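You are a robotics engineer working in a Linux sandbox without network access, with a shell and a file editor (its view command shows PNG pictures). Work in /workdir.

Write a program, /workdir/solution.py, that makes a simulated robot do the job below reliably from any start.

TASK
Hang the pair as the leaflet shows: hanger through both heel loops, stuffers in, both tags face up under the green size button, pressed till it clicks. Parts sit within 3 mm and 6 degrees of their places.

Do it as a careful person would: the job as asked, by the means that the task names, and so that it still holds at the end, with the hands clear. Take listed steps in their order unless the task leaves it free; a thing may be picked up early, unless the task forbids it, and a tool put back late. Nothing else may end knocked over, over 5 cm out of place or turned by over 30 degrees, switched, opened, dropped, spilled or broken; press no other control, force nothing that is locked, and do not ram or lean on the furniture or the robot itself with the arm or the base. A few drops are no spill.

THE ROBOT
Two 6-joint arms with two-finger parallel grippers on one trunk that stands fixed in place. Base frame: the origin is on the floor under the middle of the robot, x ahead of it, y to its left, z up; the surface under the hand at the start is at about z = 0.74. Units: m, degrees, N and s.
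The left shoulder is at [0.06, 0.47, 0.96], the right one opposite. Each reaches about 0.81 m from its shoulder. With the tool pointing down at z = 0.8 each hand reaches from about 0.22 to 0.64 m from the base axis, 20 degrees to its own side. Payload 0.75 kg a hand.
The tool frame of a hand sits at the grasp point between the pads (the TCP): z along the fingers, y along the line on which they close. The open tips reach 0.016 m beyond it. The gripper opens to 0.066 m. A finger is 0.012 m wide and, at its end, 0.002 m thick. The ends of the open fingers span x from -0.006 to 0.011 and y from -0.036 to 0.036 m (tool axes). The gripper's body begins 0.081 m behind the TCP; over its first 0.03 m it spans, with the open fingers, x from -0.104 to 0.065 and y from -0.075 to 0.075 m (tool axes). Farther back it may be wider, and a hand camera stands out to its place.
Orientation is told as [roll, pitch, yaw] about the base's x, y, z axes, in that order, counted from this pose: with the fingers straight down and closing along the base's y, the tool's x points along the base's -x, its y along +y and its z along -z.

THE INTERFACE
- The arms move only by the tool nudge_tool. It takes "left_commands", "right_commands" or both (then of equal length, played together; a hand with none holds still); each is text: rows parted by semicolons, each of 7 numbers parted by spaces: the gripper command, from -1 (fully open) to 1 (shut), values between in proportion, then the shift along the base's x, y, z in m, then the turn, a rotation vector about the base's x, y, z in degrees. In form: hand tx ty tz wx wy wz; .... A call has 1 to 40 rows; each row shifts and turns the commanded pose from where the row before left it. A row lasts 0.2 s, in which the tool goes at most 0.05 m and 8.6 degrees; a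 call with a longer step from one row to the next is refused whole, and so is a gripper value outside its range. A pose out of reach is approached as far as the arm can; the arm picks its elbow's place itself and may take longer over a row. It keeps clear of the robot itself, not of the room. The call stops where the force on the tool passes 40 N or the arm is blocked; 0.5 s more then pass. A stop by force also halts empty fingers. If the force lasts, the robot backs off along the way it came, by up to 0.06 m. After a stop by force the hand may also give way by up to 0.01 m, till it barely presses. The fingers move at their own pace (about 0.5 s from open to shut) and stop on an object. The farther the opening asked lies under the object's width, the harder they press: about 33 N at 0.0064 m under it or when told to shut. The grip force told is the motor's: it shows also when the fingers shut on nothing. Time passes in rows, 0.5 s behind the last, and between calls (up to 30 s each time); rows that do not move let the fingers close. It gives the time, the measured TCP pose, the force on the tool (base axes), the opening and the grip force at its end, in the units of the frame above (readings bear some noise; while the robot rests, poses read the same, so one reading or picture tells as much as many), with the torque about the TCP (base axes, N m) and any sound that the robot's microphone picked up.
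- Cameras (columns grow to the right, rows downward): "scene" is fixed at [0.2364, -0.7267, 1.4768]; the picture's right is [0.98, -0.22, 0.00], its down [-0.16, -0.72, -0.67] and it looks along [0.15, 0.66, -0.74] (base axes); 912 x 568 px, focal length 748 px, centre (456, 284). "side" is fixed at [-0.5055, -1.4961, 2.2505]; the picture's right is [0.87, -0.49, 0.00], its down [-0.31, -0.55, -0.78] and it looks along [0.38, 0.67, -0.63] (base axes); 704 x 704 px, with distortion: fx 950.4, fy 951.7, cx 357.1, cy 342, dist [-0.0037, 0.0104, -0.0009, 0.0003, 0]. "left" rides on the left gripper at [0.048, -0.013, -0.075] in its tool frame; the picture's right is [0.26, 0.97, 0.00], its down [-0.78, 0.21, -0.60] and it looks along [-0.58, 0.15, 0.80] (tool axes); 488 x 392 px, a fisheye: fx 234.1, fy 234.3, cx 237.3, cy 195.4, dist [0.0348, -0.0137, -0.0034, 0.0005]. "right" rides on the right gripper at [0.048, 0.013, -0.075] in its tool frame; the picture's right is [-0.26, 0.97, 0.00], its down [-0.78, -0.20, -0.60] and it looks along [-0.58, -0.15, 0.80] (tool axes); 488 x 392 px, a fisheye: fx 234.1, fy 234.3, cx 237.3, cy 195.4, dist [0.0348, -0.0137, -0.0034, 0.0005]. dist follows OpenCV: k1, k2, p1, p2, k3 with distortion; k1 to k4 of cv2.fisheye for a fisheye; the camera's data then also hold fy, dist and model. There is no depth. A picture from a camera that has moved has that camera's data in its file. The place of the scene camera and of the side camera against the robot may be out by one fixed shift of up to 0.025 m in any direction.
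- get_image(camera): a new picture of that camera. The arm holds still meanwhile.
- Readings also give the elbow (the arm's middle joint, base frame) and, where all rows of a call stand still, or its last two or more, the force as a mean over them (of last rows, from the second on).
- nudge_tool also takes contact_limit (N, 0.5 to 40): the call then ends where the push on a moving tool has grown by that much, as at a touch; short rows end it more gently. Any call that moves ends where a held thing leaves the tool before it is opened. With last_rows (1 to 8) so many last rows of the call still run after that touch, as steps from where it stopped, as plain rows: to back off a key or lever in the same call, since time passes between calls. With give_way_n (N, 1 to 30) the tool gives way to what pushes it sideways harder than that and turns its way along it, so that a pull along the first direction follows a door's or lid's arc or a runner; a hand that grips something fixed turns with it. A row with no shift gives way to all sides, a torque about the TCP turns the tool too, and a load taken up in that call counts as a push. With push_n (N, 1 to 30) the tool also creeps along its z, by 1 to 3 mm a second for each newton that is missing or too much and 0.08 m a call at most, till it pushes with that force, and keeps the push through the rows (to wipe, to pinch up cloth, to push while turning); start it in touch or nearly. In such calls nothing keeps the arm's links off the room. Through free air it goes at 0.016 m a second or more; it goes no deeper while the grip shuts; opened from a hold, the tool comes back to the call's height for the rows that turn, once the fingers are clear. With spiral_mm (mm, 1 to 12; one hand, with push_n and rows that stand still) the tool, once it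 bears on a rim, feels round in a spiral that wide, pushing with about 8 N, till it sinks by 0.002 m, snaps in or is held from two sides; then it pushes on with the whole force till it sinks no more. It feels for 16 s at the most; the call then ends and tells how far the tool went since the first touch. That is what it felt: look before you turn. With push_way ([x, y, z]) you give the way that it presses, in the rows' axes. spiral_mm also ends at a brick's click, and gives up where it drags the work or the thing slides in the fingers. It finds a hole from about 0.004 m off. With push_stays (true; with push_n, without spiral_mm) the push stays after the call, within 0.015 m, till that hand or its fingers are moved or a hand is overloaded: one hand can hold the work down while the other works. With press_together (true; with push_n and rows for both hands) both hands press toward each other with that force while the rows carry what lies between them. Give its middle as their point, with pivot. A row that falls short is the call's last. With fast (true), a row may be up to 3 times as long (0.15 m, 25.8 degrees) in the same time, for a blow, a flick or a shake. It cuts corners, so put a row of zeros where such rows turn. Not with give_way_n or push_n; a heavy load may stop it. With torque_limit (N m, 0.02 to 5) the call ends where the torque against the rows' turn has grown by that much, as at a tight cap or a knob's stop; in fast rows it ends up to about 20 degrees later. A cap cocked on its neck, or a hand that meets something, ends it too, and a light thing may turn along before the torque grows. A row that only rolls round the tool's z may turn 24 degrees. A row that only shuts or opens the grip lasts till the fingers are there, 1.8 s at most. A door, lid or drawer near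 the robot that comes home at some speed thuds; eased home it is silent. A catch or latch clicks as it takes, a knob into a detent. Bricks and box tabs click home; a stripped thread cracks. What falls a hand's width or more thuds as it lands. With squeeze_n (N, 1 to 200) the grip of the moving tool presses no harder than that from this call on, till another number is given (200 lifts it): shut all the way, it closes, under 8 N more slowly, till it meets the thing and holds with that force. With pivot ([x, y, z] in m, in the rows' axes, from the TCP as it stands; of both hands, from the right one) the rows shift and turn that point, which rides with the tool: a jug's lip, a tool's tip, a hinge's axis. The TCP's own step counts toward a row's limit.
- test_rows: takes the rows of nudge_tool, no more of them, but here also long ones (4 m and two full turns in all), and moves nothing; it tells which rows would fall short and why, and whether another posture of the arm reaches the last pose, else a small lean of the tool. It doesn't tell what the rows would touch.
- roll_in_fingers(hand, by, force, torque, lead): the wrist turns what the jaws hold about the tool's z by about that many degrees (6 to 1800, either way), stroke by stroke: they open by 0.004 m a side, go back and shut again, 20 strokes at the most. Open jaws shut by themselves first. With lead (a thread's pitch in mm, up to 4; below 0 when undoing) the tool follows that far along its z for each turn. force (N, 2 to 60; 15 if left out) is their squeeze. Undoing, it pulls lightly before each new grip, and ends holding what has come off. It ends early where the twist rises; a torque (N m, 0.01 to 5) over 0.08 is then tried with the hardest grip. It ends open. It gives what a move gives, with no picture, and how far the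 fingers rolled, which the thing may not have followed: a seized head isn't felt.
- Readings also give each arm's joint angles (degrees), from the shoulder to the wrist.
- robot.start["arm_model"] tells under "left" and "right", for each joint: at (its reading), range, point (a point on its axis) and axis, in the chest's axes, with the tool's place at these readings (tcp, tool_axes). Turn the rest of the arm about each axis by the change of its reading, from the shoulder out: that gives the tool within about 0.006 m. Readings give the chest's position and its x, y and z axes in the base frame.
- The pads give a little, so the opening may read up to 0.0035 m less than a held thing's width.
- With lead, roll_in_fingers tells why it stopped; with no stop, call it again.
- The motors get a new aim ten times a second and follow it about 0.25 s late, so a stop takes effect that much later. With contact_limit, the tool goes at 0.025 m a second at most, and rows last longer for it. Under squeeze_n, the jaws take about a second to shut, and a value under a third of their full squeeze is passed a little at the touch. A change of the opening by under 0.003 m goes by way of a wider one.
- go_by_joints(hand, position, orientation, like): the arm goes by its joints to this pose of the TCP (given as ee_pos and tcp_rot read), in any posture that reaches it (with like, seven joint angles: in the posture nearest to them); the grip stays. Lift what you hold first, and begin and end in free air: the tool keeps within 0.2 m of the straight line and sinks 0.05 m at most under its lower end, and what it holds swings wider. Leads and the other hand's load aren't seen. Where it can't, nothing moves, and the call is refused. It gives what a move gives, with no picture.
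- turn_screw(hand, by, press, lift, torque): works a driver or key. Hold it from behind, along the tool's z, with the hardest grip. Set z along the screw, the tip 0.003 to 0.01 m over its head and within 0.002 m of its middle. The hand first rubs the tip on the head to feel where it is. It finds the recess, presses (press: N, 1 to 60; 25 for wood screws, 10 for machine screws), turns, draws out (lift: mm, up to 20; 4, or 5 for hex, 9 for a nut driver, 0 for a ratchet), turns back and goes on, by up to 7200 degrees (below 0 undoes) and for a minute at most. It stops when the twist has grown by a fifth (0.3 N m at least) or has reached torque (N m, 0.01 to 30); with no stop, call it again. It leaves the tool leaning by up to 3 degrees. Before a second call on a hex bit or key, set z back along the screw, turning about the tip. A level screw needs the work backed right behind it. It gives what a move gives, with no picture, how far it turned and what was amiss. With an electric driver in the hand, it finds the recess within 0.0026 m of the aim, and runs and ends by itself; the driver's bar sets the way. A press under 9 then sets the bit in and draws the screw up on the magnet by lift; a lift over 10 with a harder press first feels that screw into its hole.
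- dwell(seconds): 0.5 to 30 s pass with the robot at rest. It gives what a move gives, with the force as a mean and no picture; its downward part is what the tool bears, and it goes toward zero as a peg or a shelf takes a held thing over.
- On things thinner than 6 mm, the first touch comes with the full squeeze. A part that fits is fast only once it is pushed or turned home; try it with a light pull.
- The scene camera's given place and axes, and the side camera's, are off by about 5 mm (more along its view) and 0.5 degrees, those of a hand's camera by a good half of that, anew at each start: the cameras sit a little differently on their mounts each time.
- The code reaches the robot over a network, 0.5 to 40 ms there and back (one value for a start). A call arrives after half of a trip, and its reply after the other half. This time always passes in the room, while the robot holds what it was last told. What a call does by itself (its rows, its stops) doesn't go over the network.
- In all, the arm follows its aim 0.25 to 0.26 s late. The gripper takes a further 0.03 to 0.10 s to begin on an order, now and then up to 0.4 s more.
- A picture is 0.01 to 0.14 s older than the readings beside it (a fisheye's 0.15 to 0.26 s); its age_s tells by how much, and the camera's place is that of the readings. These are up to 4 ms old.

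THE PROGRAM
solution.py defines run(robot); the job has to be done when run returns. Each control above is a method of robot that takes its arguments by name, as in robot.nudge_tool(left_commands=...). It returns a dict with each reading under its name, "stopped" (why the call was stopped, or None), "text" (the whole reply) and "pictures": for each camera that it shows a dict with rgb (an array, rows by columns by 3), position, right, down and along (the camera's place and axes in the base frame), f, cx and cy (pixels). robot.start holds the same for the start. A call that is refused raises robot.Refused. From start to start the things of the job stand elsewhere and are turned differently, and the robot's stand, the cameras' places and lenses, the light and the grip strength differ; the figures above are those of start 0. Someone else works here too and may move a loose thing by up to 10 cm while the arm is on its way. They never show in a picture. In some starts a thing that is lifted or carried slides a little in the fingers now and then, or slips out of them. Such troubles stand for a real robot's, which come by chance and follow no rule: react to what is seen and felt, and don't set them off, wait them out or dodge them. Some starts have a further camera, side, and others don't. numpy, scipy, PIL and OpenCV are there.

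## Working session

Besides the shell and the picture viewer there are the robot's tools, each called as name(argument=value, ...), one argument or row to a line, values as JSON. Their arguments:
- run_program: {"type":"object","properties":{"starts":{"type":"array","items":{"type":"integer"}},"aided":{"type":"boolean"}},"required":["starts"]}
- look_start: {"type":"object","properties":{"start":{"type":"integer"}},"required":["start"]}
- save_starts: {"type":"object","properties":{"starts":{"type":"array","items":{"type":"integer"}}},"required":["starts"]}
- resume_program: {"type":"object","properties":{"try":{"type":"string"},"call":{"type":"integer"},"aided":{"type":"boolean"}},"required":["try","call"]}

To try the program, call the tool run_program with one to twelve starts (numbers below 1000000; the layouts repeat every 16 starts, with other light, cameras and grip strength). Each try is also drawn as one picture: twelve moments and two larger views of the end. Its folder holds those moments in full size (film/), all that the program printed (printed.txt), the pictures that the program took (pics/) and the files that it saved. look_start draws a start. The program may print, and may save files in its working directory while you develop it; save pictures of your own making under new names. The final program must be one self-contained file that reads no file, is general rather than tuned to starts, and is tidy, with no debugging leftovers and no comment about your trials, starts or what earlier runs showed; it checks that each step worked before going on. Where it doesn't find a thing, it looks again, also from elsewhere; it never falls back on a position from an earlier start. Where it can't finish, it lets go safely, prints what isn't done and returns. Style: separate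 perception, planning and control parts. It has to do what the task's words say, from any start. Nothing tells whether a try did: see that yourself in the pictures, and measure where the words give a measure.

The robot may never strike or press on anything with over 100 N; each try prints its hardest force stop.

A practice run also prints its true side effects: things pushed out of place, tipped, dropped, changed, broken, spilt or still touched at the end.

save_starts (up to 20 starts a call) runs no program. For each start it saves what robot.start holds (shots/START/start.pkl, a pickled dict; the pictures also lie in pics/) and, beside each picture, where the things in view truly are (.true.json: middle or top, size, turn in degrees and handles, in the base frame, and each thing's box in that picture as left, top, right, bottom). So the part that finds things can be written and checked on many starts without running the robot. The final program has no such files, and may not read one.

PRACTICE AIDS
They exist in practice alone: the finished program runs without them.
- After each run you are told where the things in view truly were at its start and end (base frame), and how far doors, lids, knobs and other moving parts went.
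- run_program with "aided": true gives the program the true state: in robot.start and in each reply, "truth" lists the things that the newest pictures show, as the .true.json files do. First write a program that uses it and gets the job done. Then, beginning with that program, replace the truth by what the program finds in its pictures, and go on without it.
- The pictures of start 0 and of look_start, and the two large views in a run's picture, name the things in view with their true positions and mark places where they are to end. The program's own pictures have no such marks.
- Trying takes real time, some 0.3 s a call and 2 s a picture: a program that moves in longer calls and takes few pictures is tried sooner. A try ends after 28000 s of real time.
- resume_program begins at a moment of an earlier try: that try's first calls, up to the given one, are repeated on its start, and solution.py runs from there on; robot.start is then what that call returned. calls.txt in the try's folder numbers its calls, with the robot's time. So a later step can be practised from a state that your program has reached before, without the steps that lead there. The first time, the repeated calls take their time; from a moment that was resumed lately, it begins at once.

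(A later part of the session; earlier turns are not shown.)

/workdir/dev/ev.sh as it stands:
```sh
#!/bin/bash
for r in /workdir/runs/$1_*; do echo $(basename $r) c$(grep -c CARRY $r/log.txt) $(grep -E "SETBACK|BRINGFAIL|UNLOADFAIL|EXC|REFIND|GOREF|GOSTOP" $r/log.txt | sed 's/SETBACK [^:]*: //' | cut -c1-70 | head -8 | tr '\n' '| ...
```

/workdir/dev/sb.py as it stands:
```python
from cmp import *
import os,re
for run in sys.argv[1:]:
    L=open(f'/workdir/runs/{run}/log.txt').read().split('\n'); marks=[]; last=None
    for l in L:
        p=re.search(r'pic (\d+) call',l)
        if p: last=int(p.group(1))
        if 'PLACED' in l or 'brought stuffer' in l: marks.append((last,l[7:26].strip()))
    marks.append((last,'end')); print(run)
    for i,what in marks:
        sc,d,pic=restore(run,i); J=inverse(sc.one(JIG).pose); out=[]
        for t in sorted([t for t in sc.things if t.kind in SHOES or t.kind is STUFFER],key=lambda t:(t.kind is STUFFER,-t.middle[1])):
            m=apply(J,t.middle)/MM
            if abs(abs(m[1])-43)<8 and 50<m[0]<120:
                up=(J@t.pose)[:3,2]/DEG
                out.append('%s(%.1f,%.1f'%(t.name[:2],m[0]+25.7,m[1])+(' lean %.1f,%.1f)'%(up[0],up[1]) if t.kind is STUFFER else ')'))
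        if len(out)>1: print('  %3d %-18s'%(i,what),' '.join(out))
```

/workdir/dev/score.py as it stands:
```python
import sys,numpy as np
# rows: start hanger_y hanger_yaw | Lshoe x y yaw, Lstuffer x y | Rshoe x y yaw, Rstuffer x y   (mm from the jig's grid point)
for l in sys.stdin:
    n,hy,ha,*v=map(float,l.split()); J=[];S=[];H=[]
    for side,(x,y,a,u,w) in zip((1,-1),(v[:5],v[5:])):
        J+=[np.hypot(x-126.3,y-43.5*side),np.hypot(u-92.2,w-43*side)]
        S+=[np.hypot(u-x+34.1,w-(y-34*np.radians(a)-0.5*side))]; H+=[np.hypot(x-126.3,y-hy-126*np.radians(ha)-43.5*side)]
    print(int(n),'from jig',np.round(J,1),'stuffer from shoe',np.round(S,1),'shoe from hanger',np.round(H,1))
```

run_program(
  starts=[1137,1148,1149,1150,1151,1152,1153,1154,1155,1156],
)

```text
start 1137: the program ran to its end; ended at 442 s after 309 calls; force stops 0; side effects: none; picture: runs/052_start1137/film.png
truly, at the start (base frame, m): studded hanger middle [0.352, 0.294, 0.771], turned -81.0 degrees; kraft tag middle [0.377, 0.196, 0.763], turned -81.0 degrees; barcode tag middle [0.387, 0.132, 0.763], turned -81.0 degrees; light blue trainer middle [0.434, -0.474, 0.782], turned -94.0 degrees; pulp stuffer middle [0.261, -0.169, 0.772], turned 27.0 degrees; light blue trainer middle [0.401, -0.258, 0.782], turned -164.0 degrees; pulp stuffer middle [0.601, -0.306, 0.772], turned 46.0 degrees; green size button middle [0.262, 0.268, 0.748], turned 163.0 degrees; shoe strap middle [0.403, -0.267, 0.802], turned to -0.0 degrees (shut 0.0, open 110.0); tag rest middle [0.372, 0.231, 0.751], turned -81.0 degrees; yellow size button middle [0.47, 0.22, 0.748], turned -90.0 degrees; red size button middle [0.51, 0.28, 0.748], turned -90.0 degrees; shoe strap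 middle [0.444, -0.474, 0.802], turned to -0.0 degrees (shut 0.0, open 110.0); leaflet middle [0.721, 0.06, 0.873], turned -74.0 degrees
truly, at the end (base frame, m): studded hanger middle [0.356, -0.051, 0.819], turned -90.0 degrees; kraft tag middle [0.354, -0.03, 0.815], turned -180.0 degrees; barcode tag middle [0.354, -0.07, 0.816], turned 1.0 degrees; light blue trainer middle [0.483, -0.006, 0.782], turned -89.0 degrees; pulp stuffer middle [0.448, -0.006, 0.795], turned -89.0 degrees; light blue trainer middle [0.482, -0.094, 0.782], turned -90.0 degrees; pulp stuffer middle [0.447, -0.091, 0.795], turned 90.0 degrees; green size button middle [0.354, -0.051, 0.825], turned -123.0 degrees; tag rest middle [0.372, 0.231, 0.751], turned -81.0 degrees
truly, parts that move: shoe strap turns from 0 (shut) to 110 (open) degrees: -0 at the start, -0 to -0 on the way, -0 at the end; shoe strap turns from 0 (shut) to 110 (open) degrees: -0 at the start, -0 to -0 on the way, -0 at the end; shoe strap turns from 0 (shut) to 110 (open) degrees: -0 at the start, -0 to -0 on the way, -0 at the end; shoe strap turns from 0 (shut) to 110 (open) degrees: -0 at the start, -0 to -0 on the way, -0 at the end; shoe strap turns from 0 (shut) to 110 (open) degrees: -0 at the start, -0 to -0 on the way, -0 at the end; shoe strap turns from 0 (shut) to 110 (open) degrees: -0 at the start, -0 to -0 on the way, -0 at the end; shoe strap turns from 0 (shut) to 110 (open) degrees: -0 at the start, -0 to -0 on the way, -0 at the end; shoe strap turns from 0 (shut) to 110 (open) degrees: -0 at the start, -0 to -0 on the way, -0 at the end
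The pair is hung.

start 1148: the program ran to its end; ended at 519 s after 372 calls; force stops 0; side effects: none; picture: runs/052_start1148/film.png
truly, at the start (base frame, m): studded hanger middle [0.37, 0.199, 0.771], turned -93.0 degrees; kraft tag middle [0.373, 0.098, 0.763], turned -93.0 degrees; barcode tag middle [0.369, 0.033, 0.763], turned -93.0 degrees; light blue trainer middle [0.463, -0.571, 0.782], turned -91.0 degrees; pulp stuffer middle [0.319, -0.16, 0.772], turned -74.0 degrees; light blue trainer middle [0.411, -0.328, 0.782], turned -71.0 degrees; pulp stuffer middle [0.577, -0.193, 0.772], turned 158.0 degrees; green size button middle [0.397, -0.057, 0.748], turned 164.0 degrees; tag rest middle [0.375, 0.133, 0.751], turned -93.0 degrees; shoe strap middle [0.42, -0.325, 0.802], turned to -0.0 degrees (shut 0.0, open 110.0); yellow size button middle [0.52, 0.07, 0.748], turned -90.0 degrees; red size button middle [0.56, 0.13, 0.748], turned -90.0 degrees; shoe strap middle [0.472, -0.57, 0.802], turned to -0.0 degrees (shut 0.0, open 110.0)
truly, at the end (base frame, m): studded hanger middle [0.406, -0.2, 0.819], turned -89.0 degrees; kraft tag middle [0.405, -0.18, 0.815], turned 180.0 degrees; barcode tag middle [0.404, -0.22, 0.816], turned -1.0 degrees; light blue trainer middle [0.533, -0.156, 0.782], turned -89.0 degrees; pulp stuffer middle [0.498, -0.157, 0.795], turned -90.0 degrees; light blue trainer middle [0.531, -0.242, 0.782], turned -90.0 degrees; pulp stuffer middle [0.496, -0.242, 0.795], turned -90.0 degrees; green size button middle [0.404, -0.2, 0.825], turned -148.0 degrees; tag rest middle [0.375, 0.133, 0.751], turned -93.0 degrees
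truly, parts that move: shoe strap turns from 0 (shut) to 110 (open) degrees: -0 at the start, -0 to -0 on the way, -0 at the end; shoe strap turns from 0 (shut) to 110 (open) degrees: -0 at the start, -0 to -0 on the way, -0 at the end; shoe strap turns from 0 (shut) to 110 (open) degrees: -0 at the start, -0 to -0 on the way, -0 at the end; shoe strap turns from 0 (shut) to 110 (open) degrees: -0 at the start, -0 to -0 on the way, -0 at the end; shoe strap turns from 0 (shut) to 110 (open) degrees: -0 at the start, -0 to -0 on the way, -0 at the end; shoe strap turns from 0 (shut) to 110 (open) degrees: -0 at the start, -0 to -0 on the way, -0 at the end; shoe strap turns from 0 (shut) to 110 (open) degrees: -0 at the start, -0 to -0 on the way, -0 at the end; shoe strap turns from 0 (shut) to 110 (open) degrees: -0 at the start, -0 to -0 on the way, -0 at the end
The pair is hung.

start 1149: the program ran to its end; ended at 530 s after 375 calls; force stops 0; side effects: none; picture: runs/052_start1149/film.png
truly, at the start (base frame, m): studded hanger middle [0.4, 0.249, 0.771], turned -109.0 degrees; kraft tag middle [0.376, 0.151, 0.763], turned -109.0 degrees; barcode tag middle [0.354, 0.09, 0.763], turned -109.0 degrees; light blue trainer middle [0.543, -0.084, 0.782], turned 20.0 degrees; pulp stuffer middle [0.594, -0.326, 0.772], turned 7.0 degrees; light blue trainer middle [0.397, -0.308, 0.782], turned -93.0 degrees; pulp stuffer middle [0.386, -0.472, 0.772], turned -180.0 degrees; green size button middle [0.601, 0.277, 0.748], turned 95.0 degrees; shoe strap middle [0.539, -0.075, 0.802], turned to -0.0 degrees (shut 0.0, open 110.0); tag rest middle [0.387, 0.185, 0.751], turned -109.0 degrees; shoe strap middle [0.406, -0.309, 0.802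], turned to -0.0 degrees (shut 0.0, open 110.0); yellow size button middle [0.52, 0.17, 0.748], turned -90.0 degrees; red size button middle [0.56, 0.23, 0.748], turned -90.0 degrees
truly, at the end (base frame, m): studded hanger middle [0.406, -0.1, 0.819], turned -90.0 degrees; kraft tag middle [0.405, -0.081, 0.815], turned -180.0 degrees; barcode tag middle [0.404, -0.12, 0.816], turned 0.0 degrees; light blue trainer middle [0.531, -0.055, 0.782], turned -89.0 degrees; pulp stuffer middle [0.498, -0.141, 0.795], turned -91.0 degrees; light blue trainer middle [0.532, -0.143, 0.782], turned -90.0 degrees; pulp stuffer middle [0.498, -0.055, 0.795], turned -89.0 degrees; green size button middle [0.405, -0.1, 0.825], turned 110.0 degrees; tag rest middle [0.387, 0.185, 0.751], turned -109.0 degrees
truly, parts that move: shoe strap turns from 0 (shut) to 110 (open) degrees: -0 at the start, -0 to -0 on the way, -0 at the end; shoe strap turns from 0 (shut) to 110 (open) degrees: -0 at the start, -0 to -0 on the way, -0 at the end; shoe strap turns from 0 (shut) to 110 (open) degrees: -0 at the start, -0 to -0 on the way, -0 at the end; shoe strap turns from 0 (shut) to 110 (open) degrees: -0 at the start, -0 to -0 on the way, -0 at the end; shoe strap turns from 0 (shut) to 110 (open) degrees: -0 at the start, -0 to -0 on the way, -0 at the end; shoe strap turns from 0 (shut) to 110 (open) degrees: -0 at the start, -0 to -0 on the way, -0 at the end; shoe strap turns from 0 (shut) to 110 (open) degrees: -0 at the start, -0 to -0 on the way, -0 at the end; shoe strap turns from 0 (shut) to 110 (open) degrees: -0 at the start, -0 to -0 on the way, -0 at the end
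The pair is hung.

start 1150: the program ran to its end; ended at 535 s after 396 calls; force stops 0; side effects: none; picture: runs/052_start1150/film.png
truly, at the start (base frame, m): studded hanger middle [0.354, 0.127, 0.771], turned -95.0 degrees; kraft tag middle [0.354, 0.027, 0.763], turned -95.0 degrees; barcode tag middle [0.348, -0.038, 0.763], turned -95.0 degrees; light blue trainer middle [0.555, -0.525, 0.782], turned -75.0 degrees; pulp stuffer middle [0.544, -0.038, 0.772], turned 25.0 degrees; light blue trainer middle [0.495, -0.405, 0.782], turned 88.0 degrees; pulp stuffer middle [0.358, -0.34, 0.772], turned -49.0 degrees; green size button middle [0.479, -0.12, 0.748], turned -49.0 degrees; tag rest middle [0.357, 0.062, 0.751], turned -95.0 degrees; yellow size button middle [0.52, 0.12, 0.748], turned -90.0 degrees; red size button middle [0.56, 0.18, 0.748], turned -90.0 degrees; shoe strap middle [0.485, -0.404, 0.802], turned to -0.0 degrees (shut 0.0, open 110.0)
truly, at the end (base frame, m): studded hanger middle [0.406, -0.149, 0.819], turned -90.0 degrees; kraft tag middle [0.405, -0.13, 0.815], turned 180.0 degrees; barcode tag middle [0.404, -0.169, 0.816], turned 0.0 degrees; light blue trainer middle [0.532, -0.107, 0.782], turned -90.0 degrees; pulp stuffer middle [0.495, -0.193, 0.795], turned -92.0 degrees; light blue trainer middle [0.53, -0.193, 0.782], turned -90.0 degrees; pulp stuffer middle [0.497, -0.106, 0.795], turned -89.0 degrees; green size button middle [0.404, -0.149, 0.825], turned -47.0 degrees; tag rest middle [0.357, 0.062, 0.751], turned -95.0 degrees
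truly, parts that move: shoe strap turns from 0 (shut) to 110 (open) degrees: -0 at the start, -0 to -0 on the way, -0 at the end; shoe strap turns from 0 (shut) to 110 (open) degrees: -0 at the start, -0 to -0 on the way, -0 at the end; shoe strap turns from 0 (shut) to 110 (open) degrees: -0 at the start, -0 to -0 on the way, -0 at the end; shoe strap turns from 0 (shut) to 110 (open) degrees: -0 at the start, -0 to -0 on the way, -0 at the end; shoe strap turns from 0 (shut) to 110 (open) degrees: -0 at the start, -0 to -0 on the way, -0 at the end; shoe strap turns from 0 (shut) to 110 (open) degrees: -0 at the start, -0 to -0 on the way, -0 at the end; shoe strap turns from 0 (shut) to 110 (open) degrees: -0 at the start, -0 to -0 on the way, -0 at the end; shoe strap turns from 0 (shut) to 110 (open) degrees: -0 at the start, -0 to -0 on the way, -0 at the end
The pair is hung.

start 1151: the program ran to its end; ended at 639 s after 459 calls; force stops 0; side effects: none; picture: runs/052_start1151/film.png
truly, at the start (base frame, m): studded hanger middle [0.425, 0.331, 0.771], turned -101.0 degrees; kraft tag middle [0.414, 0.231, 0.763], turned -101.0 degrees; barcode tag middle [0.401, 0.167, 0.763], turned -101.0 degrees; light blue trainer middle [0.47, -0.47, 0.782], turned -109.0 degrees; pulp stuffer middle [0.446, -0.225, 0.772], turned 59.0 degrees; light blue trainer middle [0.57, -0.257, 0.782], turned -169.0 degrees; pulp stuffer middle [0.42, -0.155, 0.772], turned -62.0 degrees; green size button middle [0.519, -0.037, 0.748], turned -175.0 degrees; tag rest middle [0.421, 0.265, 0.751], turned -101.0 degrees; shoe strap middle [0.571, -0.266, 0.802], turned to -0.0 degrees (shut 0.0, open 110.0); yellow size button middle [0.57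, 0.22, 0.748], turned -90.0 degrees; red size button middle [0.61, 0.28, 0.748], turned -90.0 degrees; shoe strap middle [0.479, -0.473, 0.802], turned to -0.0 degrees (shut 0.0, open 110.0)
truly, at the end (base frame, m): studded hanger middle [0.456, -0.05, 0.819], turned -90.0 degrees; kraft tag middle [0.454, -0.03, 0.815], turned -179.0 degrees; barcode tag middle [0.455, -0.07, 0.816], turned 1.0 degrees; light blue trainer middle [0.581, -0.006, 0.782], turned -90.0 degrees; pulp stuffer middle [0.547, -0.006, 0.795], turned 93.0 degrees; light blue trainer middle [0.582, -0.092, 0.782], turned -89.0 degrees; pulp stuffer middle [0.55, -0.094, 0.795], turned -89.0 degrees; green size button middle [0.454, -0.05, 0.825], turned -178.0 degrees; tag rest middle [0.421, 0.265, 0.751], turned -101.0 degrees
truly, parts that move: shoe strap turns from 0 (shut) to 110 (open) degrees: -0 at the start, -0 to -0 on the way, -0 at the end; shoe strap turns from 0 (shut) to 110 (open) degrees: -0 at the start, -0 to -0 on the way, -0 at the end; shoe strap turns from 0 (shut) to 110 (open) degrees: -0 at the start, -0 to -0 on the way, -0 at the end; shoe strap turns from 0 (shut) to 110 (open) degrees: -0 at the start, -0 to -0 on the way, -0 at the end; shoe strap turns from 0 (shut) to 110 (open) degrees: -0 at the start, -0 to -0 on the way, -0 at the end; shoe strap turns from 0 (shut) to 110 (open) degrees: -0 at the start, -0 to -0 on the way, -0 at the end; shoe strap turns from 0 (shut) to 110 (open) degrees: -0 at the start, -0 to -0 on the way, -0 at the end; shoe strap turns from 0 (shut) to 110 (open) degrees: -0 at the start, -0 to -0 on the way, -0 at the end
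The pair is hung.

start 1152: the program ran to its end; ended at 459 s after 322 calls; force stops 0; side effects: none; picture: runs/052_start1152/film.png
truly, at the start (base frame, m): studded hanger middle [0.297, 0.316, 0.771], turned -97.0 degrees; kraft tag middle [0.294, 0.216, 0.763], turned -97.0 degrees; barcode tag middle [0.285, 0.152, 0.763], turned -97.0 degrees; light blue trainer middle [0.358, -0.362, 0.782], turned 13.0 degrees; pulp stuffer middle [0.354, -0.175, 0.772], turned 108.0 degrees; light blue trainer middle [0.47, 0.087, 0.782], turned 1.0 degrees; pulp stuffer middle [0.251, -0.248, 0.772], turned -116.0 degrees; green size button middle [0.201, 0.334, 0.748], turned -103.0 degrees; shoe strap middle [0.47, 0.096, 0.802], turned to -0.0 degrees (shut 0.0, open 110.0); tag rest middle [0.298, 0.251, 0.751], turned -97.0 degrees; yellow size button middle [0.42, 0.22, 0.748], turned -90.0 degrees; red size button middle [0.46, 0.28, 0.748], turned -90.0 degrees; shoe strap middle [0.356, -0.353, 0.802], turned to -0.0 degrees (shut 0.0, open 110.0)
truly, at the end (base frame, m): studded hanger middle [0.306, -0.051, 0.819], turned -90.0 degrees; kraft tag middle [0.305, -0.031, 0.815], turned 178.0 degrees; barcode tag middle [0.304, -0.071, 0.816], turned -1.0 degrees; light blue trainer middle [0.432, -0.007, 0.782], turned -89.0 degrees; pulp stuffer middle [0.4, -0.006, 0.795], turned 92.0 degrees; light blue trainer middle [0.431, -0.093, 0.782], turned -90.0 degrees; pulp stuffer middle [0.397, -0.093, 0.795], turned -91.0 degrees; green size button middle [0.304, -0.051, 0.825], turned 8.0 degrees; tag rest middle [0.298, 0.251, 0.751], turned -97.0 degrees; yellow size button middle [0.42, 0.22, 0.748], turned -90.0 degrees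; shoe strap middle [0.441, -0.093, 0.802], turned to -0.0 degrees (shut 0.0, open 110.0)
truly, parts that move: shoe strap turns from 0 (shut) to 110 (open) degrees: -0 at the start, -0 to -0 on the way, -0 at the end; shoe strap turns from 0 (shut) to 110 (open) degrees: -0 at the start, -0 to -0 on the way, -0 at the end; shoe strap turns from 0 (shut) to 110 (open) degrees: -0 at the start, -0 to -0 on the way, -0 at the end; shoe strap turns from 0 (shut) to 110 (open) degrees: -0 at the start, -0 to -0 on the way, -0 at the end; shoe strap turns from 0 (shut) to 110 (open) degrees: -0 at the start, -0 to -0 on the way, -0 at the end; shoe strap turns from 0 (shut) to 110 (open) degrees: -0 at the start, -0 to -0 on the way, -0 at the end; shoe strap turns from 0 (shut) to 110 (open) degrees: -0 at the start, -0 to -0 on the way, -0 at the end; shoe strap turns from 0 (shut) to 110 (open) degrees: -0 at the start, -0 to -0 on the way, -0 at the end
The pair is hung.

start 1153: the program ran to its end; ended at 459 s after 328 calls; force stops 0; side effects: none; picture: runs/052_start1153/film.png
truly, at the start (base frame, m): studded hanger middle [0.352, 0.294, 0.771], turned -81.0 degrees; kraft tag middle [0.377, 0.196, 0.763], turned -81.0 degrees; barcode tag middle [0.387, 0.132, 0.763], turned -81.0 degrees; light blue trainer middle [0.434, -0.474, 0.782], turned -94.0 degrees; pulp stuffer middle [0.261, -0.169, 0.772], turned 27.0 degrees; light blue trainer middle [0.401, -0.258, 0.782], turned -164.0 degrees; pulp stuffer middle [0.601, -0.306, 0.772], turned 46.0 degrees; green size button middle [0.262, 0.268, 0.748], turned 163.0 degrees; shoe strap middle [0.403, -0.267, 0.802], turned to -0.0 degrees (shut 0.0, open 110.0); tag rest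 middle [0.372, 0.231, 0.751], turned -81.0 degrees; yellow size button middle [0.47, 0.22, 0.748], turned -90.0 degrees; red size button middle [0.51, 0.28, 0.748], turned -90.0 degrees
truly, at the end (base frame, m): studded hanger middle [0.356, -0.051, 0.819], turned -89.0 degrees; kraft tag middle [0.356, -0.031, 0.815], turned 178.0 degrees; barcode tag middle [0.355, -0.071, 0.816], turned 1.0 degrees; light blue trainer middle [0.482, -0.006, 0.782], turned -89.0 degrees; pulp stuffer middle [0.448, -0.006, 0.795], turned -88.0 degrees; light blue trainer middle [0.482, -0.091, 0.782], turned -91.0 degrees; pulp stuffer middle [0.448, -0.091, 0.795], turned 89.0 degrees; green size button middle [0.354, -0.051, 0.825], turned -126.0 degrees; tag rest middle [0.372, 0.231, 0.751], turned -81.0 degrees
truly, parts that move: shoe strap turns from 0 (shut) to 110 (open) degrees: -0 at the start, -0 to -0 on the way, -0 at the end; shoe strap turns from 0 (shut) to 110 (open) degrees: -0 at the start, -0 to -0 on the way, -0 at the end; shoe strap turns from 0 (shut) to 110 (open) degrees: -0 at the start, -0 to -0 on the way, -0 at the end; shoe strap turns from 0 (shut) to 110 (open) degrees: -0 at the start, -0 to -0 on the way, -0 at the end; shoe strap turns from 0 (shut) to 110 (open) degrees: -0 at the start, -0 to -0 on the way, -0 at the end; shoe strap turns from 0 (shut) to 110 (open) degrees: -0 at the start, -0 to -0 on the way, -0 at the end; shoe strap turns from 0 (shut) to 110 (open) degrees: -0 at the start, -0 to -0 on the way, -0 at the end; shoe strap turns from 0 (shut) to 110 (open) degrees: -0 at the start, -0 to -0 on the way, -0 at the end
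The pair is hung.

start 1154: the program ran to its end; ended at 593 s after 434 calls; force stops 0; side effects: none; picture: runs/052_start1154/film.png
truly, at the start (base frame, m): studded hanger middle [0.434, 0.305, 0.771], turned -97.0 degrees; kraft tag middle [0.43, 0.204, 0.763], turned -97.0 degrees; barcode tag middle [0.422, 0.14, 0.763], turned -97.0 degrees; light blue trainer middle [0.657, -0.428, 0.782], turned 103.0 degrees; pulp stuffer middle [0.429, 0.046, 0.772], turned 36.0 degrees; light blue trainer middle [0.566, -0.257, 0.782], turned -44.0 degrees; pulp stuffer middle [0.424, -0.307, 0.772], turned 38.0 degrees; green size button middle [0.499, 0.032, 0.748], turned 81.0 degrees; shoe strap middle [0.573, -0.25, 0.802], turned to -0.0 degrees (shut 0.0, open 110.0); tag rest middle [0.435, 0.239, 0.751], turned -97.0 degrees; shoe strap middle [0.648, -0.431, 0.802], turned to -0.0 degrees (shut 0.0, open 110.0)
truly, at the end (base frame, m): studded hanger middle [0.506, -0.099, 0.819], turned -91.0 degrees; kraft tag middle [0.505, -0.079, 0.815], turned 178.0 degrees; barcode tag middle [0.504, -0.119, 0.816], turned -2.0 degrees; light blue trainer middle [0.633, -0.058, 0.782], turned -91.0 degrees; pulp stuffer middle [0.597, -0.142, 0.795], turned -90.0 degrees; light blue trainer middle [0.632, -0.143, 0.782], turned -89.0 degrees; pulp stuffer middle [0.599, -0.057, 0.795], turned 88.0 degrees; green size button middle [0.504, -0.099, 0.825], turned 80.0 degrees; tag rest middle [0.435, 0.239, 0.751], turned -97.0 degrees
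truly, parts that move: shoe strap turns from 0 (shut) to 110 (open) degrees: -0 at the start, -0 to -0 on the way, -0 at the end; shoe strap turns from 0 (shut) to 110 (open) degrees: -0 at the start, -0 to -0 on the way, -0 at the end; shoe strap turns from 0 (shut) to 110 (open) degrees: -0 at the start, -0 to -0 on the way, -0 at the end; shoe strap turns from 0 (shut) to 110 (open) degrees: -0 at the start, -0 to -0 on the way, -0 at the end; shoe strap turns from 0 (shut) to 110 (open) degrees: -0 at the start, -0 to -0 on the way, -0 at the end; shoe strap turns from 0 (shut) to 110 (open) degrees: -0 at the start, -0 to -0 on the way, -0 at the end; shoe strap turns from 0 (shut) to 110 (open) degrees: -0 at the start, -0 to -0 on the way, -0 at the end; shoe strap turns from 0 (shut) to 110 (open) degrees: -0 at the start, -0 to -0 on the way, -0 at the end
The pair is hung.

start 1155: the program ran to its end; ended at 459 s after 341 calls; force stops 0; side effects: none; picture: runs/052_start1155/film.png
truly, at the start (base frame, m): studded hanger middle [0.274, 0.126, 0.771], turned -76.0 degrees; kraft tag middle [0.307, 0.031, 0.763], turned -76.0 degrees; barcode tag middle [0.323, -0.032, 0.763], turned -76.0 degrees; light blue trainer middle [0.317, -0.45, 0.782], turned 141.0 degrees; pulp stuffer middle [0.258, -0.247, 0.772], turned -166.0 degrees; light blue trainer middle [0.444, -0.236, 0.782], turned -170.0 degrees; pulp stuffer middle [0.627, -0.23, 0.772], turned -171.0 degrees; green size button middle [0.513, 0.097, 0.748], turned -137.0 degrees; shoe strap middle [0.446, -0.245, 0.802], turned to -0.0 degrees (shut 0.0, open 110.0); shoe strap middle [0.311, -0.457, 0.802], turned to -0.0 degrees (shut 0.0, open 110.0); tag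 rest middle [0.299, 0.065, 0.751], turned -76.0 degrees; yellow size button middle [0.47, 0.12, 0.748], turned -90.0 degrees; red size button middle [0.51, 0.18, 0.748], turned -90.0 degrees
truly, at the end (base frame, m): studded hanger middle [0.356, -0.151, 0.819], turned -89.0 degrees; kraft tag middle [0.354, -0.131, 0.815], turned -177.0 degrees; barcode tag middle [0.356, -0.171, 0.816], turned 4.0 degrees; light blue trainer middle [0.482, -0.106, 0.782], turned -89.0 degrees; pulp stuffer middle [0.448, -0.106, 0.795], turned -90.0 degrees; light blue trainer middle [0.482, -0.192, 0.782], turned -90.0 degrees; pulp stuffer middle [0.447, -0.192, 0.795], turned -91.0 degrees; green size button middle [0.354, -0.151, 0.825], turned 164.0 degrees; tag rest middle [0.299, 0.065, 0.751], turned -76.0 degrees
truly, parts that move: shoe strap turns from 0 (shut) to 110 (open) degrees: -0 at the start, -0 to -0 on the way, -0 at the end; shoe strap turns from 0 (shut) to 110 (open) degrees: -0 at the start, -0 to -0 on the way, -0 at the end; shoe strap turns from 0 (shut) to 110 (open) degrees: -0 at the start, -0 to -0 on the way, -0 at the end; shoe strap turns from 0 (shut) to 110 (open) degrees: -0 at the start, -0 to -0 on the way, -0 at the end; shoe strap turns from 0 (shut) to 110 (open) degrees: -0 at the start, -0 to -0 on the way, -0 at the end; shoe strap turns from 0 (shut) to 110 (open) degrees: -0 at the start, -0 to -0 on the way, -0 at the end; shoe strap turns from 0 (shut) to 110 (open) degrees: -0 at the start, -0 to -0 on the way, -0 at the end; shoe strap turns from 0 (shut) to 110 (open) degrees: -0 at the start, -0 to -0 on the way, -0 at the end
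The pair is hung.

start 1156: the program ran to its end; ended at 472 s after 335 calls; force stops 0; side effects: none; picture: runs/052_start1156/film.png
truly, at the start (base frame, m): studded hanger middle [0.282, 0.225, 0.771], turned -76.0 degrees; kraft tag middle [0.314, 0.13, 0.763], turned -76.0 degrees; barcode tag middle [0.33, 0.067, 0.763], turned -76.0 degrees; light blue trainer middle [0.34, -0.564, 0.782], turned 165.0 degrees; pulp stuffer middle [0.262, -0.032, 0.772], turned -166.0 degrees; light blue trainer middle [0.498, -0.072, 0.782], turned -119.0 degrees; pulp stuffer middle [0.42, -0.301, 0.772], turned 109.0 degrees; green size button middle [0.253, -0.252, 0.748], turned 40.0 degrees; tag rest middle [0.306, 0.164, 0.751], turned -76.0 degrees; yellow size button middle [0.47, 0.12, 0.748], turned -90.0 degrees; red size button middle [0.51, 0.18, 0.748], turned -90.0 degrees; shoe strap middle [0.506, -0.077, 0.802], turned to -0.0 degrees (shut 0.0, open 110.0); shoe strap middle [0.338, -0.573, 0.802], turned to -0.0 degrees (shut 0.0, open 110.0)
truly, at the end (base frame, m): studded hanger middle [0.355, -0.15, 0.819], turned -90.0 degrees; kraft tag middle [0.354, -0.129, 0.815], turned -180.0 degrees; barcode tag middle [0.354, -0.169, 0.816], turned 0.0 degrees; light blue trainer middle [0.483, -0.107, 0.782], turned -89.0 degrees; pulp stuffer middle [0.447, -0.193, 0.795], turned -92.0 degrees; light blue trainer middle [0.482, -0.193, 0.782], turned -90.0 degrees; pulp stuffer middle [0.449, -0.107, 0.795], turned 90.0 degrees; green size button middle [0.354, -0.15, 0.825], turned 36.0 degrees; tag rest middle [0.306, 0.164, 0.751], turned -76.0 degrees
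truly, parts that move: shoe strap turns from 0 (shut) to 110 (open) degrees: -0 at the start, -0 to -0 on the way, -0 at the end; shoe strap turns from 0 (shut) to 110 (open) degrees: -0 at the start, -0 to -0 on the way, -0 at the end; shoe strap turns from 0 (shut) to 110 (open) degrees: -0 at the start, -0 to -0 on the way, -0 at the end; shoe strap turns from 0 (shut) to 110 (open) degrees: -0 at the start, -0 to -0 on the way, -0 at the end; shoe strap turns from 0 (shut) to 110 (open) degrees: -0 at the start, -0 to -0 on the way, -0 at the end; shoe strap turns from 0 (shut) to 110 (open) degrees: -0 at the start, -0 to -0 on the way, -0 at the end; shoe strap turns from 0 (shut) to 110 (open) degrees: -0 at the start, -0 to -0 on the way, -0 at the end; shoe strap turns from 0 (shut) to 110 (open) degrees: -0 at the start, -0 to -0 on the way, -0 at the end
The pair is hung.
```

```bash
cd /workdir && python dev/score.py <<'E'
1137 -1 0 127 44 1 92 44 126 -44 0 91 -41
1148 0 1 127 44 1 92 43 125 -42 0 90 -42
1149 0 0 125 45 1 92 45 126 -43 0 92 -41
1150 1 0 126 43 0 91 44 124 -43 0 89 -43
1151 0 0 125 44 0 91 44 126 -42 1 94 -44
1152 -1 0 126 43 1 94 44 125 -43 0 91 -43
1153 -1 1 126 44 1 92 44 126 -41 -1 92 -41
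1154 1 -1 127 42 -1 93 43 126 -43 1 91 -42
1155 -1 1 126 44 1 92 44 126 -42 0 91 -42
1156 0 0 127 43 1 93 43 126 -43 0 91 -43
E
dev/ev.sh 052; cd dev; python sb.py $(ls ../runs | grep ^052) 2>&1 | grep -E "start|end|brought|PLACED stuf"
```

```text
1137 from jig [0.9 1.  0.6 2.3] stuffer from shoe [1.4 2.7] shoe from hanger [1.7 0.6]
1148 from jig [0.9 0.2 2.  2.4] stuffer from shoe [0.9 1. ] shoe from hanger [1.8 1.5]
1149 from jig [2.  2.  0.6 2. ] stuffer from shoe [1.6 1.5] shoe from hanger [2.  0.6]
1150 from jig [0.6 1.6 2.4 3.2] stuffer from shoe [1.7 1. ] shoe from hanger [1.5 2.4]
1151 from jig [1.4 1.6 1.5 2.1] stuffer from shoe [0.5 2.8] shoe from hanger [1.4 1.5]
1152 from jig [0.6 2.1 1.4 1.2] stuffer from shoe [3.  0.5] shoe from hanger [0.6 2. ]
1153 from jig [0.6 1.  2.5 2. ] stuffer from shoe [1.1 1.1] shoe from hanger [0.8 1.3]
1154 from jig [1.7 0.8 0.6 1.6] stuffer from shoe [0.9 1.4] shoe from hanger [0.8 1.7]
1155 from jig [0.6 1.  1.5 1.6] stuffer from shoe [1.1 1. ] shoe from hanger [0.8 0.4]
1156 from jig [0.9 0.8 0.6 1.2] stuffer from shoe [1.1 1. ] shoe from hanger [0.9 0.6]
052_start1137 c9 441.9 END cpu 37 pics 111 cal
052_start1148 c12 518.2 END cpu 45 pics 145 cal
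052_start1149 c12 529.8 END cpu 49 pics 144 cal
052_start1150 c13 534.7 END cpu 46 pics 150 cal
052_start1151 c14 118.0 the left shoe has moved| 332.4 REFIND False| 433.1 BRINGFAIL the right hand does not get to its place| 638.5 END cpu 62 pics 164 cal
052_start1152 c10 459.0 END cpu 42 pics 126 cal
052_start1153 c10 458.7 END cpu 37 pics 122 cal
052_start1154 c14 592.7 END cpu 53 pics 168 cal
052_start1155 c13 71.7 the right shoe has moved| 458.7 END cpu 50 pics 139 cal
052_start1156 c12 186.8 the right shoe has moved| 446.1 REFIND False| 471.5 END cpu 52 pics 137 cal
052_start1137
   50 brought stuffer 4  le(127.8,43.7) ri(126.8,-44.7) st(91.2,43.2 lean 2.0,2.0)
   52 PLACED stuffer 0.9 le(127.6,43.7) ri(126.8,-44.6) st(91.6,43.6 lean 1.5,2.1)
   62 brought stuffer 3  le(127.7,43.8) ri(126.6,-44.9) st(91.6,43.7 lean 1.4,2.1) st(91.6,-43.3 lean 1.5,-2.7)
   64 PLACED stuffer 2.1 le(127.7,43.8) ri(126.6,-44.9) st(91.7,43.7 lean 1.4,2.1) st(90.8,-42.2 lean 1.6,0.8)
   72 brought stuffer 3  le(127.8,44.1) ri(126.4,-44.5) st(91.6,43.8 lean 1.1,2.1) st(91.1,-44.3 lean 1.4,-2.4)
   74 PLACED stuffer 2.1 le(127.8,44.1) ri(126.5,-44.5) st(91.7,43.8 lean 1.1,2.1) st(91.1,-41.8 lean 1.5,0.6)
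  111 end                le(127.8,44.2) ri(126.8,-44.4) st(91.7,43.8 lean 1.5,2.2) st(91.2,-41.6 lean 1.5,0.7)
052_start1148
   74 brought stuffer 3  le(126.9,43.6) ri(126.5,-43.0) st(91.6,42.9 lean 1.2,1.5)
   76 PLACED stuffer 0.3 le(127.0,43.7) ri(126.5,-42.9) st(91.4,43.4 lean 1.4,2.2)
   86 brought stuffer 2  le(127.4,43.9) ri(126.1,-43.2) st(91.5,43.4 lean 1.2,2.1) st(91.5,-43.0 lean 1.4,-1.9)
   88 PLACED stuffer 2.5 le(127.5,43.9) ri(126.2,-43.2) st(91.5,43.4 lean 1.2,2.1) st(91.3,-40.7 lean 1.4,1.2)
   94 brought stuffer 4  le(127.6,44.0) ri(126.0,-42.6) st(91.6,43.4 lean 1.2,2.0) st(91.6,-42.4 lean 3.2,-1.2)
   96 PLACED stuffer 0.8 le(127.7,44.0) ri(126.1,-42.4) st(91.7,43.4 lean 1.2,2.0) st(90.3,-42.1 lean 1.5,-2.0)
  145 end                le(127.7,44.0) ri(126.0,-42.0) st(91.6,43.6 lean 1.2,2.3) st(90.1,-42.0 lean 1.4,-1.9)
052_start1149
   54 brought stuffer 4  le(126.6,44.7) ri(126.5,-43.7) st(91.7,46.0 lean 0.6,1.9)
   57 brought stuffer 2  le(126.5,44.7) ri(126.3,-43.6) st(91.2,44.3 lean 1.3,2.0)
   59 PLACED stuffer 1.3 le(126.4,44.7) ri(126.4,-43.6) st(91.8,44.7 lean 1.5,2.4)
   69 brought stuffer 3  le(126.3,44.7) ri(126.3,-43.7) st(91.9,44.7 lean 1.7,2.5)
   70 PLACED stuffer 1.2 le(126.2,44.6) ri(126.3,-43.7) st(91.9,44.7 lean 1.7,2.5)
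   80 brought stuffer 4  le(126.5,44.7) ri(126.7,-44.0) st(92.2,44.7 lean 1.5,2.4) st(91.9,-42.6 lean 1.3,-2.7)
   82 brought stuffer 3  le(126.6,44.7) ri(126.7,-43.9) st(92.2,44.7 lean 1.5,2.4) st(91.7,-43.7 lean 1.4,-2.7)
   84 PLACED stuffer 2.2 le(126.7,44.7) ri(126.8,-43.7) st(92.3,44.7 lean 1.6,2.3) st(91.4,-41.3 lean 1.5,1.9)
   90 brought stuffer 3  le(126.7,44.8) ri(126.8,-43.5) st(92.3,44.8 lean 1.6,2.3) st(91.3,-43.2 lean 1.8,-2.4)
   92 PLACED stuffer 2.4 le(126.7,44.8) ri(126.7,-43.5) st(92.3,44.8 lean 1.6,2.3) st(91.1,-40.9 lean 1.6,1.0)
   98 brought stuffer 3  le(126.8,44.9) ri(126.8,-43.5) st(92.3,44.9 lean 1.7,2.3) st(91.7,-43.8 lean 1.4,-2.4)
  100 PLACED stuffer 2.2 le(126.8,44.9) ri(126.7,-43.4) st(92.3,44.9 lean 1.7,2.3) st(91.8,-41.1 lean 1.5,1.8)
  144 end                le(126.4,44.8) ri(126.4,-42.9) st(92.2,44.9 lean 1.9,2.2) st(91.3,-40.6 lean 1.7,2.1)
052_start1150
   73 brought stuffer 4  le(126.1,43.0) ri(126.6,-43.3) st(90.9,42.9 lean 1.8,1.9)
   75 PLACED stuffer 0.8 le(126.2,43.2) ri(126.6,-43.2) st(90.5,43.8 lean 1.5,2.0)
   85 brought stuffer 4  le(126.6,43.2) ri(126.7,-43.6) st(90.6,43.8 lean 1.4,1.9) st(91.7,-43.3 lean 1.9,-2.1)
   87 PLACED stuffer 2.5 le(126.7,43.3) ri(126.8,-43.6) st(90.7,43.8 lean 1.4,1.9) st(91.6,-40.9 lean 1.6,1.1)
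   93 brought stuffer 1  le(126.8,43.4) ri(126.1,-43.5) st(90.7,43.9 lean 1.3,1.7) st(91.7,-43.1 lean 3.3,-1.3)
   95 PLACED stuffer 2.3 le(126.9,43.4) ri(125.9,-43.5) st(90.8,43.9 lean 1.3,1.7) st(90.4,-41.2 lean 1.6,1.1)
  101 brought stuffer 3  le(126.9,43.4) ri(125.6,-43.5) st(90.8,43.9 lean 1.3,1.6) st(90.3,-43.3 lean 2.1,-2.6)
  103 PLACED stuffer 2.7 le(126.9,43.5) ri(125.7,-43.5) st(90.8,43.9 lean 1.3,1.6) st(90.2,-40.9 lean 1.6,0.4)
  109 brought stuffer 4  le(127.0,43.5) ri(125.4,-43.0) st(90.8,43.9 lean 1.3,1.6) st(91.8,-42.2 lean 3.0,-1.8)
  111 brought stuffer 3  le(127.0,43.5) ri(125.2,-42.8) st(90.8,43.9 lean 1.3,1.6) st(91.2,-41.7 lean 2.3,-2.3)
  112 brought stuffer 1  le(127.1,43.6) ri(125.1,-42.9) st(90.8,44.0 lean 1.3,1.6) st(90.0,-44.0 lean 2.5,-2.0)
  114 PLACED stuffer 1.7 le(127.1,43.5) ri(125.1,-42.9) st(90.8,43.9 lean 1.3,1.6) st(89.0,-43.6 lean 1.5,-2.0)
  150 end                le(127.1,43.5) ri(125.0,-42.8) st(90.8,43.9 lean 1.2,1.7) st(88.9,-43.7 lean 1.5,-2.0)
052_start1151
   65 brought stuffer 5  le(127.1,43.6) ri(126.5,-42.9) st(91.4,44.4 lean 2.3,2.0)
   68 brought stuffer 4  le(127.2,43.9) ri(126.2,-42.7) st(93.4,43.7 lean 1.0,2.9)
   69 brought stuffer 6  le(127.0,44.0) ri(126.1,-42.7) st(92.8,44.3 lean 2.2,2.6)
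   71 PLACED stuffer 2.0 le(127.1,44.0) ri(126.1,-42.7) st(92.8,45.1 lean 1.2,2.4)
   77 brought stuffer 4  le(126.4,43.7) ri(125.9,-42.7) st(93.3,44.0 lean 1.8,2.9)
   78 brought stuffer 2  le(126.1,43.6) ri(125.9,-42.6) st(91.8,43.7 lean 1.8,2.9)
   80 PLACED stuffer 2.5 le(126.3,43.6) ri(125.9,-42.6) st(92.6,41.3 lean 1.9,-1.0)
   91 brought stuffer 3  le(126.5,43.2) ri(126.9,-43.5) st(94.1,40.8 lean 1.5,-1.4) st(91.8,-43.3 lean 1.5,-2.2)
   93 PLACED stuffer 2.6 le(126.6,43.3) ri(126.8,-43.4) st(94.1,40.7 lean 1.5,-1.4) st(92.2,-41.2 lean 1.1,1.6)
  101 brought stuffer 5  le(126.5,43.4) ri(126.5,-42.9) st(92.6,43.5 lean 1.5,2.1) st(92.0,-40.9 lean 1.5,1.3)
  103 brought stuffer 4  le(126.4,43.3) ri(126.5,-42.9) st(92.1,44.3 lean 2.3,2.1) st(92.0,-40.9 lean 1.7,1.2)
  105 brought stuffer 9  le(126.4,43.9) ri(126.5,-42.8) st(92.9,46.1 lean 2.1,2.2) st(92.0,-40.9 lean 2.0,1.0)
  110 brought stuffer 2  le(125.9,44.4) ri(126.4,-42.7) st(90.1,44.6 lean 2.0,2.2) st(92.0,-40.9 lean 2.2,0.8)
  112 PLACED stuffer 0.2 le(125.9,44.2) ri(126.4,-42.7) st(90.5,44.3 lean 1.0,2.3) st(92.1,-40.9 lean 2.2,0.7)
  118 brought stuffer 2  le(125.6,44.2) ri(126.6,-42.8) st(90.6,44.2 lean 2.1,2.3) st(91.8,-42.8 lean 1.3,-2.4)
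  120 PLACED stuffer 2.6 le(125.6,44.1) ri(126.6,-42.8) st(90.6,44.2 lean 2.1,2.3) st(91.9,-40.7 lean 1.2,1.5)
  126 brought stuffer 3  le(125.4,44.1) ri(126.4,-42.7) st(90.6,44.3 lean 2.4,2.5) st(91.0,-42.0 lean 1.3,-2.6)
  127 brought stuffer 3  le(125.4,44.1) ri(126.3,-42.7) st(90.6,44.3 lean 2.4,2.5) st(90.6,-42.1 lean 1.7,-2.7)
  128 brought stuffer 4  le(125.4,44.2) ri(126.4,-42.5) st(90.5,44.3 lean 2.5,2.5) st(91.5,-43.2 lean 1.4,-2.8)
  130 PLACED stuffer 0.7 le(125.4,44.1) ri(126.5,-42.5) st(90.6,44.3 lean 2.5,2.6) st(92.1,-42.9 lean 1.7,-2.5)
  164 end                le(125.5,44.0) ri(126.4,-42.5) st(90.6,44.2 lean 2.4,2.4) st(92.6,-43.3 lean 2.9,-2.7)
052_start1152
   73 brought stuffer 4  le(127.5,43.0) ri(125.8,-43.2) st(92.8,43.9 lean 1.5,1.4)
   74 brought stuffer 4  le(127.6,43.1) ri(125.7,-43.1) st(92.6,42.9 lean 1.9,1.5)
   76 PLACED stuffer 1.5 le(127.5,43.0) ri(125.7,-43.1) st(93.5,43.6 lean 1.6,2.1)
   86 brought stuffer 3  le(127.5,43.1) ri(125.9,-43.6) st(93.9,43.6 lean 1.7,2.0) st(91.1,-43.4 lean 1.6,-2.0)
   88 PLACED stuffer 0.4 le(127.5,43.1) ri(126.0,-43.5) st(93.9,43.6 lean 1.7,2.0) st(90.9,-43.3 lean 1.5,-2.0)
  126 end                le(127.2,43.1) ri(125.9,-43.1) st(93.9,43.6 lean 1.6,2.1) st(90.9,-43.2 lean 1.4,-1.9)
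052_start1153
   51 brought stuffer 4  le(127.0,43.6) ri(126.6,-43.3) st(92.0,44.0 lean 2.0,1.7)
   53 brought stuffer 3  le(127.2,43.6) ri(126.5,-43.3) st(91.7,43.4 lean 1.1,2.4)
   55 PLACED stuffer 0.3 le(126.9,43.5) ri(126.6,-43.3) st(92.0,43.2 lean 1.5,2.1)
   65 brought stuffer 3  le(127.0,43.7) ri(126.9,-43.6) st(92.3,43.4 lean 1.4,2.2) st(90.8,-43.1 lean 1.5,-2.4)
   67 PLACED stuffer 2.9 le(126.9,43.8) ri(126.9,-43.5) st(92.4,43.4 lean 1.4,2.2) st(91.1,-40.6 lean 1.6,0.8)
   73 brought stuffer 3  le(126.9,43.9) ri(126.8,-43.1) st(92.4,43.5 lean 1.3,2.2) st(92.6,-41.9 lean 0.6,-3.0)
   74 brought stuffer 3  le(126.9,44.0) ri(126.9,-43.0) st(92.4,43.5 lean 1.3,2.2) st(91.5,-43.0 lean 1.2,-2.8)
   76 PLACED stuffer 3.0 le(126.9,44.0) ri(126.9,-42.9) st(92.5,43.5 lean 1.3,2.2) st(92.3,-39.8 lean 1.4,0.7)
   82 brought stuffer 3  le(127.0,44.1) ri(126.7,-42.3) st(92.5,43.6 lean 1.2,2.2) st(91.6,-42.4 lean 1.2,-2.4)
   84 PLACED stuffer 1.0 le(127.0,44.1) ri(126.7,-42.1) st(92.5,43.6 lean 1.2,2.2) st(91.9,-41.5 lean 1.6,-2.2)
  122 end                le(126.9,44.1) ri(126.7,-41.8) st(92.5,43.4 lean 1.6,2.2) st(91.7,-41.6 lean 1.6,-1.9)
052_start1154
   61 brought stuffer 3  le(127.7,41.8) ri(126.6,-43.0) st(91.6,43.4 lean 0.8,2.3)
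   62 brought stuffer 3  le(127.8,41.9) ri(126.5,-42.8) st(92.5,44.2 lean 1.0,2.0)
   63 brought stuffer 4  le(127.6,42.1) ri(126.4,-42.8) st(92.2,41.2 lean 2.3,1.9)
   65 brought stuffer 4  le(127.2,41.9) ri(126.3,-42.7) st(93.3,41.8 lean 2.7,1.6)
   67 PLACED stuffer 3.1 le(127.2,41.9) ri(126.2,-42.7) st(93.3,40.4 lean 2.3,-2.1)
   73 brought stuffer 3  le(127.2,42.2) ri(126.1,-42.5) st(92.8,42.4 lean 2.4,1.5)
   74 brought stuffer 4  le(127.3,42.2) ri(126.1,-42.5) st(91.7,42.5 lean 1.8,2.0)
   76 PLACED stuffer 2.5 le(127.3,42.1) ri(126.1,-42.5) st(91.6,40.5 lean 1.8,-1.7)
   82 brought stuffer 3  le(127.2,42.2) ri(126.1,-42.4) st(92.9,43.4 lean 2.0,2.5)
   83 brought stuffer 5  le(127.4,42.0) ri(126.1,-42.4) st(93.1,43.6 lean 1.7,2.8)
   85 brought stuffer 3  le(127.1,42.2) ri(126.1,-42.4) st(92.5,43.2 lean 2.0,2.7)
   87 PLACED stuffer 1.3 le(127.1,42.1) ri(126.1,-42.4) st(92.7,43.7 lean 1.8,1.9)
   96 brought stuffer 3  le(127.3,42.4) ri(126.2,-42.3) st(92.6,43.8 lean 1.9,2.0)
   97 PLACED stuffer 0.7 le(127.3,42.3) ri(126.2,-42.3) st(92.6,43.7 lean 1.9,1.9)
  108 brought stuffer 3  le(127.3,42.4) ri(127.5,-43.4) st(92.4,43.7 lean 2.5,2.3) st(92.3,-42.5 lean 1.2,-2.7)
  109 brought stuffer 3  le(127.3,42.3) ri(127.6,-43.4) st(92.4,43.7 lean 2.6,2.4) st(91.2,-42.0 lean 1.2,-2.7)
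  111 PLACED stuffer 3.5 le(127.3,42.3) ri(127.6,-43.3) st(92.4,43.7 lean 2.7,2.4) st(91.4,-40.6 lean 1.7,0.2)
  117 brought stuffer 3  le(127.3,42.3) ri(127.5,-43.3) st(92.4,43.7 lean 2.8,2.8) st(93.3,-43.6 lean 2.1,-1.4)
  118 brought stuffer 4  le(127.3,42.3) ri(127.4,-43.3) st(92.4,43.7 lean 2.9,2.8) st(93.1,-44.0 lean 2.6,-1.7)
  119 brought stuffer 4  le(127.3,42.3) ri(127.5,-43.4) st(92.4,43.7 lean 2.9,2.9) st(93.0,-43.8 lean 2.5,-2.0)
  121 PLACED stuffer 2.4 le(127.3,42.3) ri(127.6,-43.4) st(92.4,43.7 lean 2.9,2.9) st(91.6,-41.1 lean 1.9,1.6)
  168 end                le(127.5,42.0) ri(127.2,-43.6) st(92.6,43.5 lean 2.7,2.6) st(91.4,-41.5 lean 1.9,1.8)
052_start1155
   56 brought stuffer 2  le(126.4,43.5) ri(126.7,-43.2) st(91.8,43.3 lean 1.8,1.9)
   58 PLACED stuffer 0.8 le(126.3,43.6) ri(126.7,-43.2) st(91.6,43.6 lean 1.5,1.8)
   67 brought stuffer 4  le(126.3,43.7) ri(126.7,-43.2) st(91.6,43.6 lean 1.5,1.8)
   68 PLACED stuffer 0.9 le(126.3,43.7) ri(126.7,-43.2) st(91.6,43.6 lean 1.5,1.8)
   78 brought stuffer 4  le(126.6,43.7) ri(126.4,-43.3) st(91.6,43.6 lean 1.3,1.7) st(92.6,-43.3 lean 1.5,-2.4)
   80 PLACED stuffer 2.8 le(126.7,43.7) ri(126.3,-43.2) st(91.6,43.6 lean 1.3,1.7) st(92.7,-40.9 lean 1.5,1.4)
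   86 brought stuffer 3  le(126.7,43.8) ri(126.3,-43.1) st(91.6,43.7 lean 1.3,1.6) st(92.0,-43.2 lean 1.5,-2.6)
   88 PLACED stuffer 2.5 le(126.8,43.8) ri(126.4,-43.1) st(91.7,43.7 lean 1.3,1.6) st(91.5,-40.7 lean 1.6,1.3)
   94 brought stuffer 3  le(126.8,43.9) ri(126.3,-43.1) st(91.7,43.7 lean 1.3,1.6) st(90.8,-42.9 lean 1.3,-2.7)
   96 PLACED stuffer 2.6 le(126.8,43.9) ri(126.4,-43.1) st(91.7,43.7 lean 1.3,1.6) st(91.1,-40.7 lean 1.6,1.6)
  102 brought stuffer 3  le(126.9,44.0) ri(126.4,-42.8) st(91.7,43.7 lean 1.3,1.6) st(91.3,-42.4 lean 1.3,-2.6)
  104 PLACED stuffer 0.6 le(126.9,44.0) ri(126.5,-42.6) st(91.7,43.7 lean 1.3,1.5) st(91.6,-42.3 lean 1.6,-2.1)
  139 end                le(126.7,43.9) ri(126.4,-42.4) st(91.5,43.9 lean 1.4,2.0) st(91.3,-42.2 lean 1.4,-2.2)
052_start1156
   78 brought stuffer 3  le(127.9,43.2) ri(127.0,-43.7) st(92.5,42.5 lean 1.6,1.5)
   80 PLACED stuffer 1.1 le(127.8,43.3) ri(127.0,-43.7) st(93.1,43.3 lean 1.8,2.2)
   90 brought stuffer 3  le(128.0,43.2) ri(127.3,-44.2) st(93.1,43.2 lean 1.5,2.2) st(91.5,-43.0 lean 1.6,-2.4)
   92 PLACED stuffer 2.3 le(128.0,43.2) ri(127.2,-44.0) st(93.2,43.2 lean 1.5,2.1) st(91.7,-41.5 lean 1.6,0.8)
   98 brought stuffer 4  le(128.1,43.3) ri(127.2,-43.8) st(93.2,43.3 lean 1.5,2.1) st(92.1,-42.5 lean 1.7,-2.9)
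  100 brought stuffer 2  le(128.2,43.4) ri(127.1,-43.5) st(93.2,43.4 lean 1.4,2.1) st(91.8,-44.1 lean 1.7,-2.4)
  102 PLACED stuffer 0.3 le(128.2,43.4) ri(127.1,-43.4) st(93.2,43.3 lean 1.4,2.1) st(91.4,-43.2 lean 1.7,-2.2)
  137 end                le(127.8,43.4) ri(126.9,-43.3) st(93.0,43.5 lean 1.8,1.8) st(91.1,-43.0 lean 1.7,-2.1)
```

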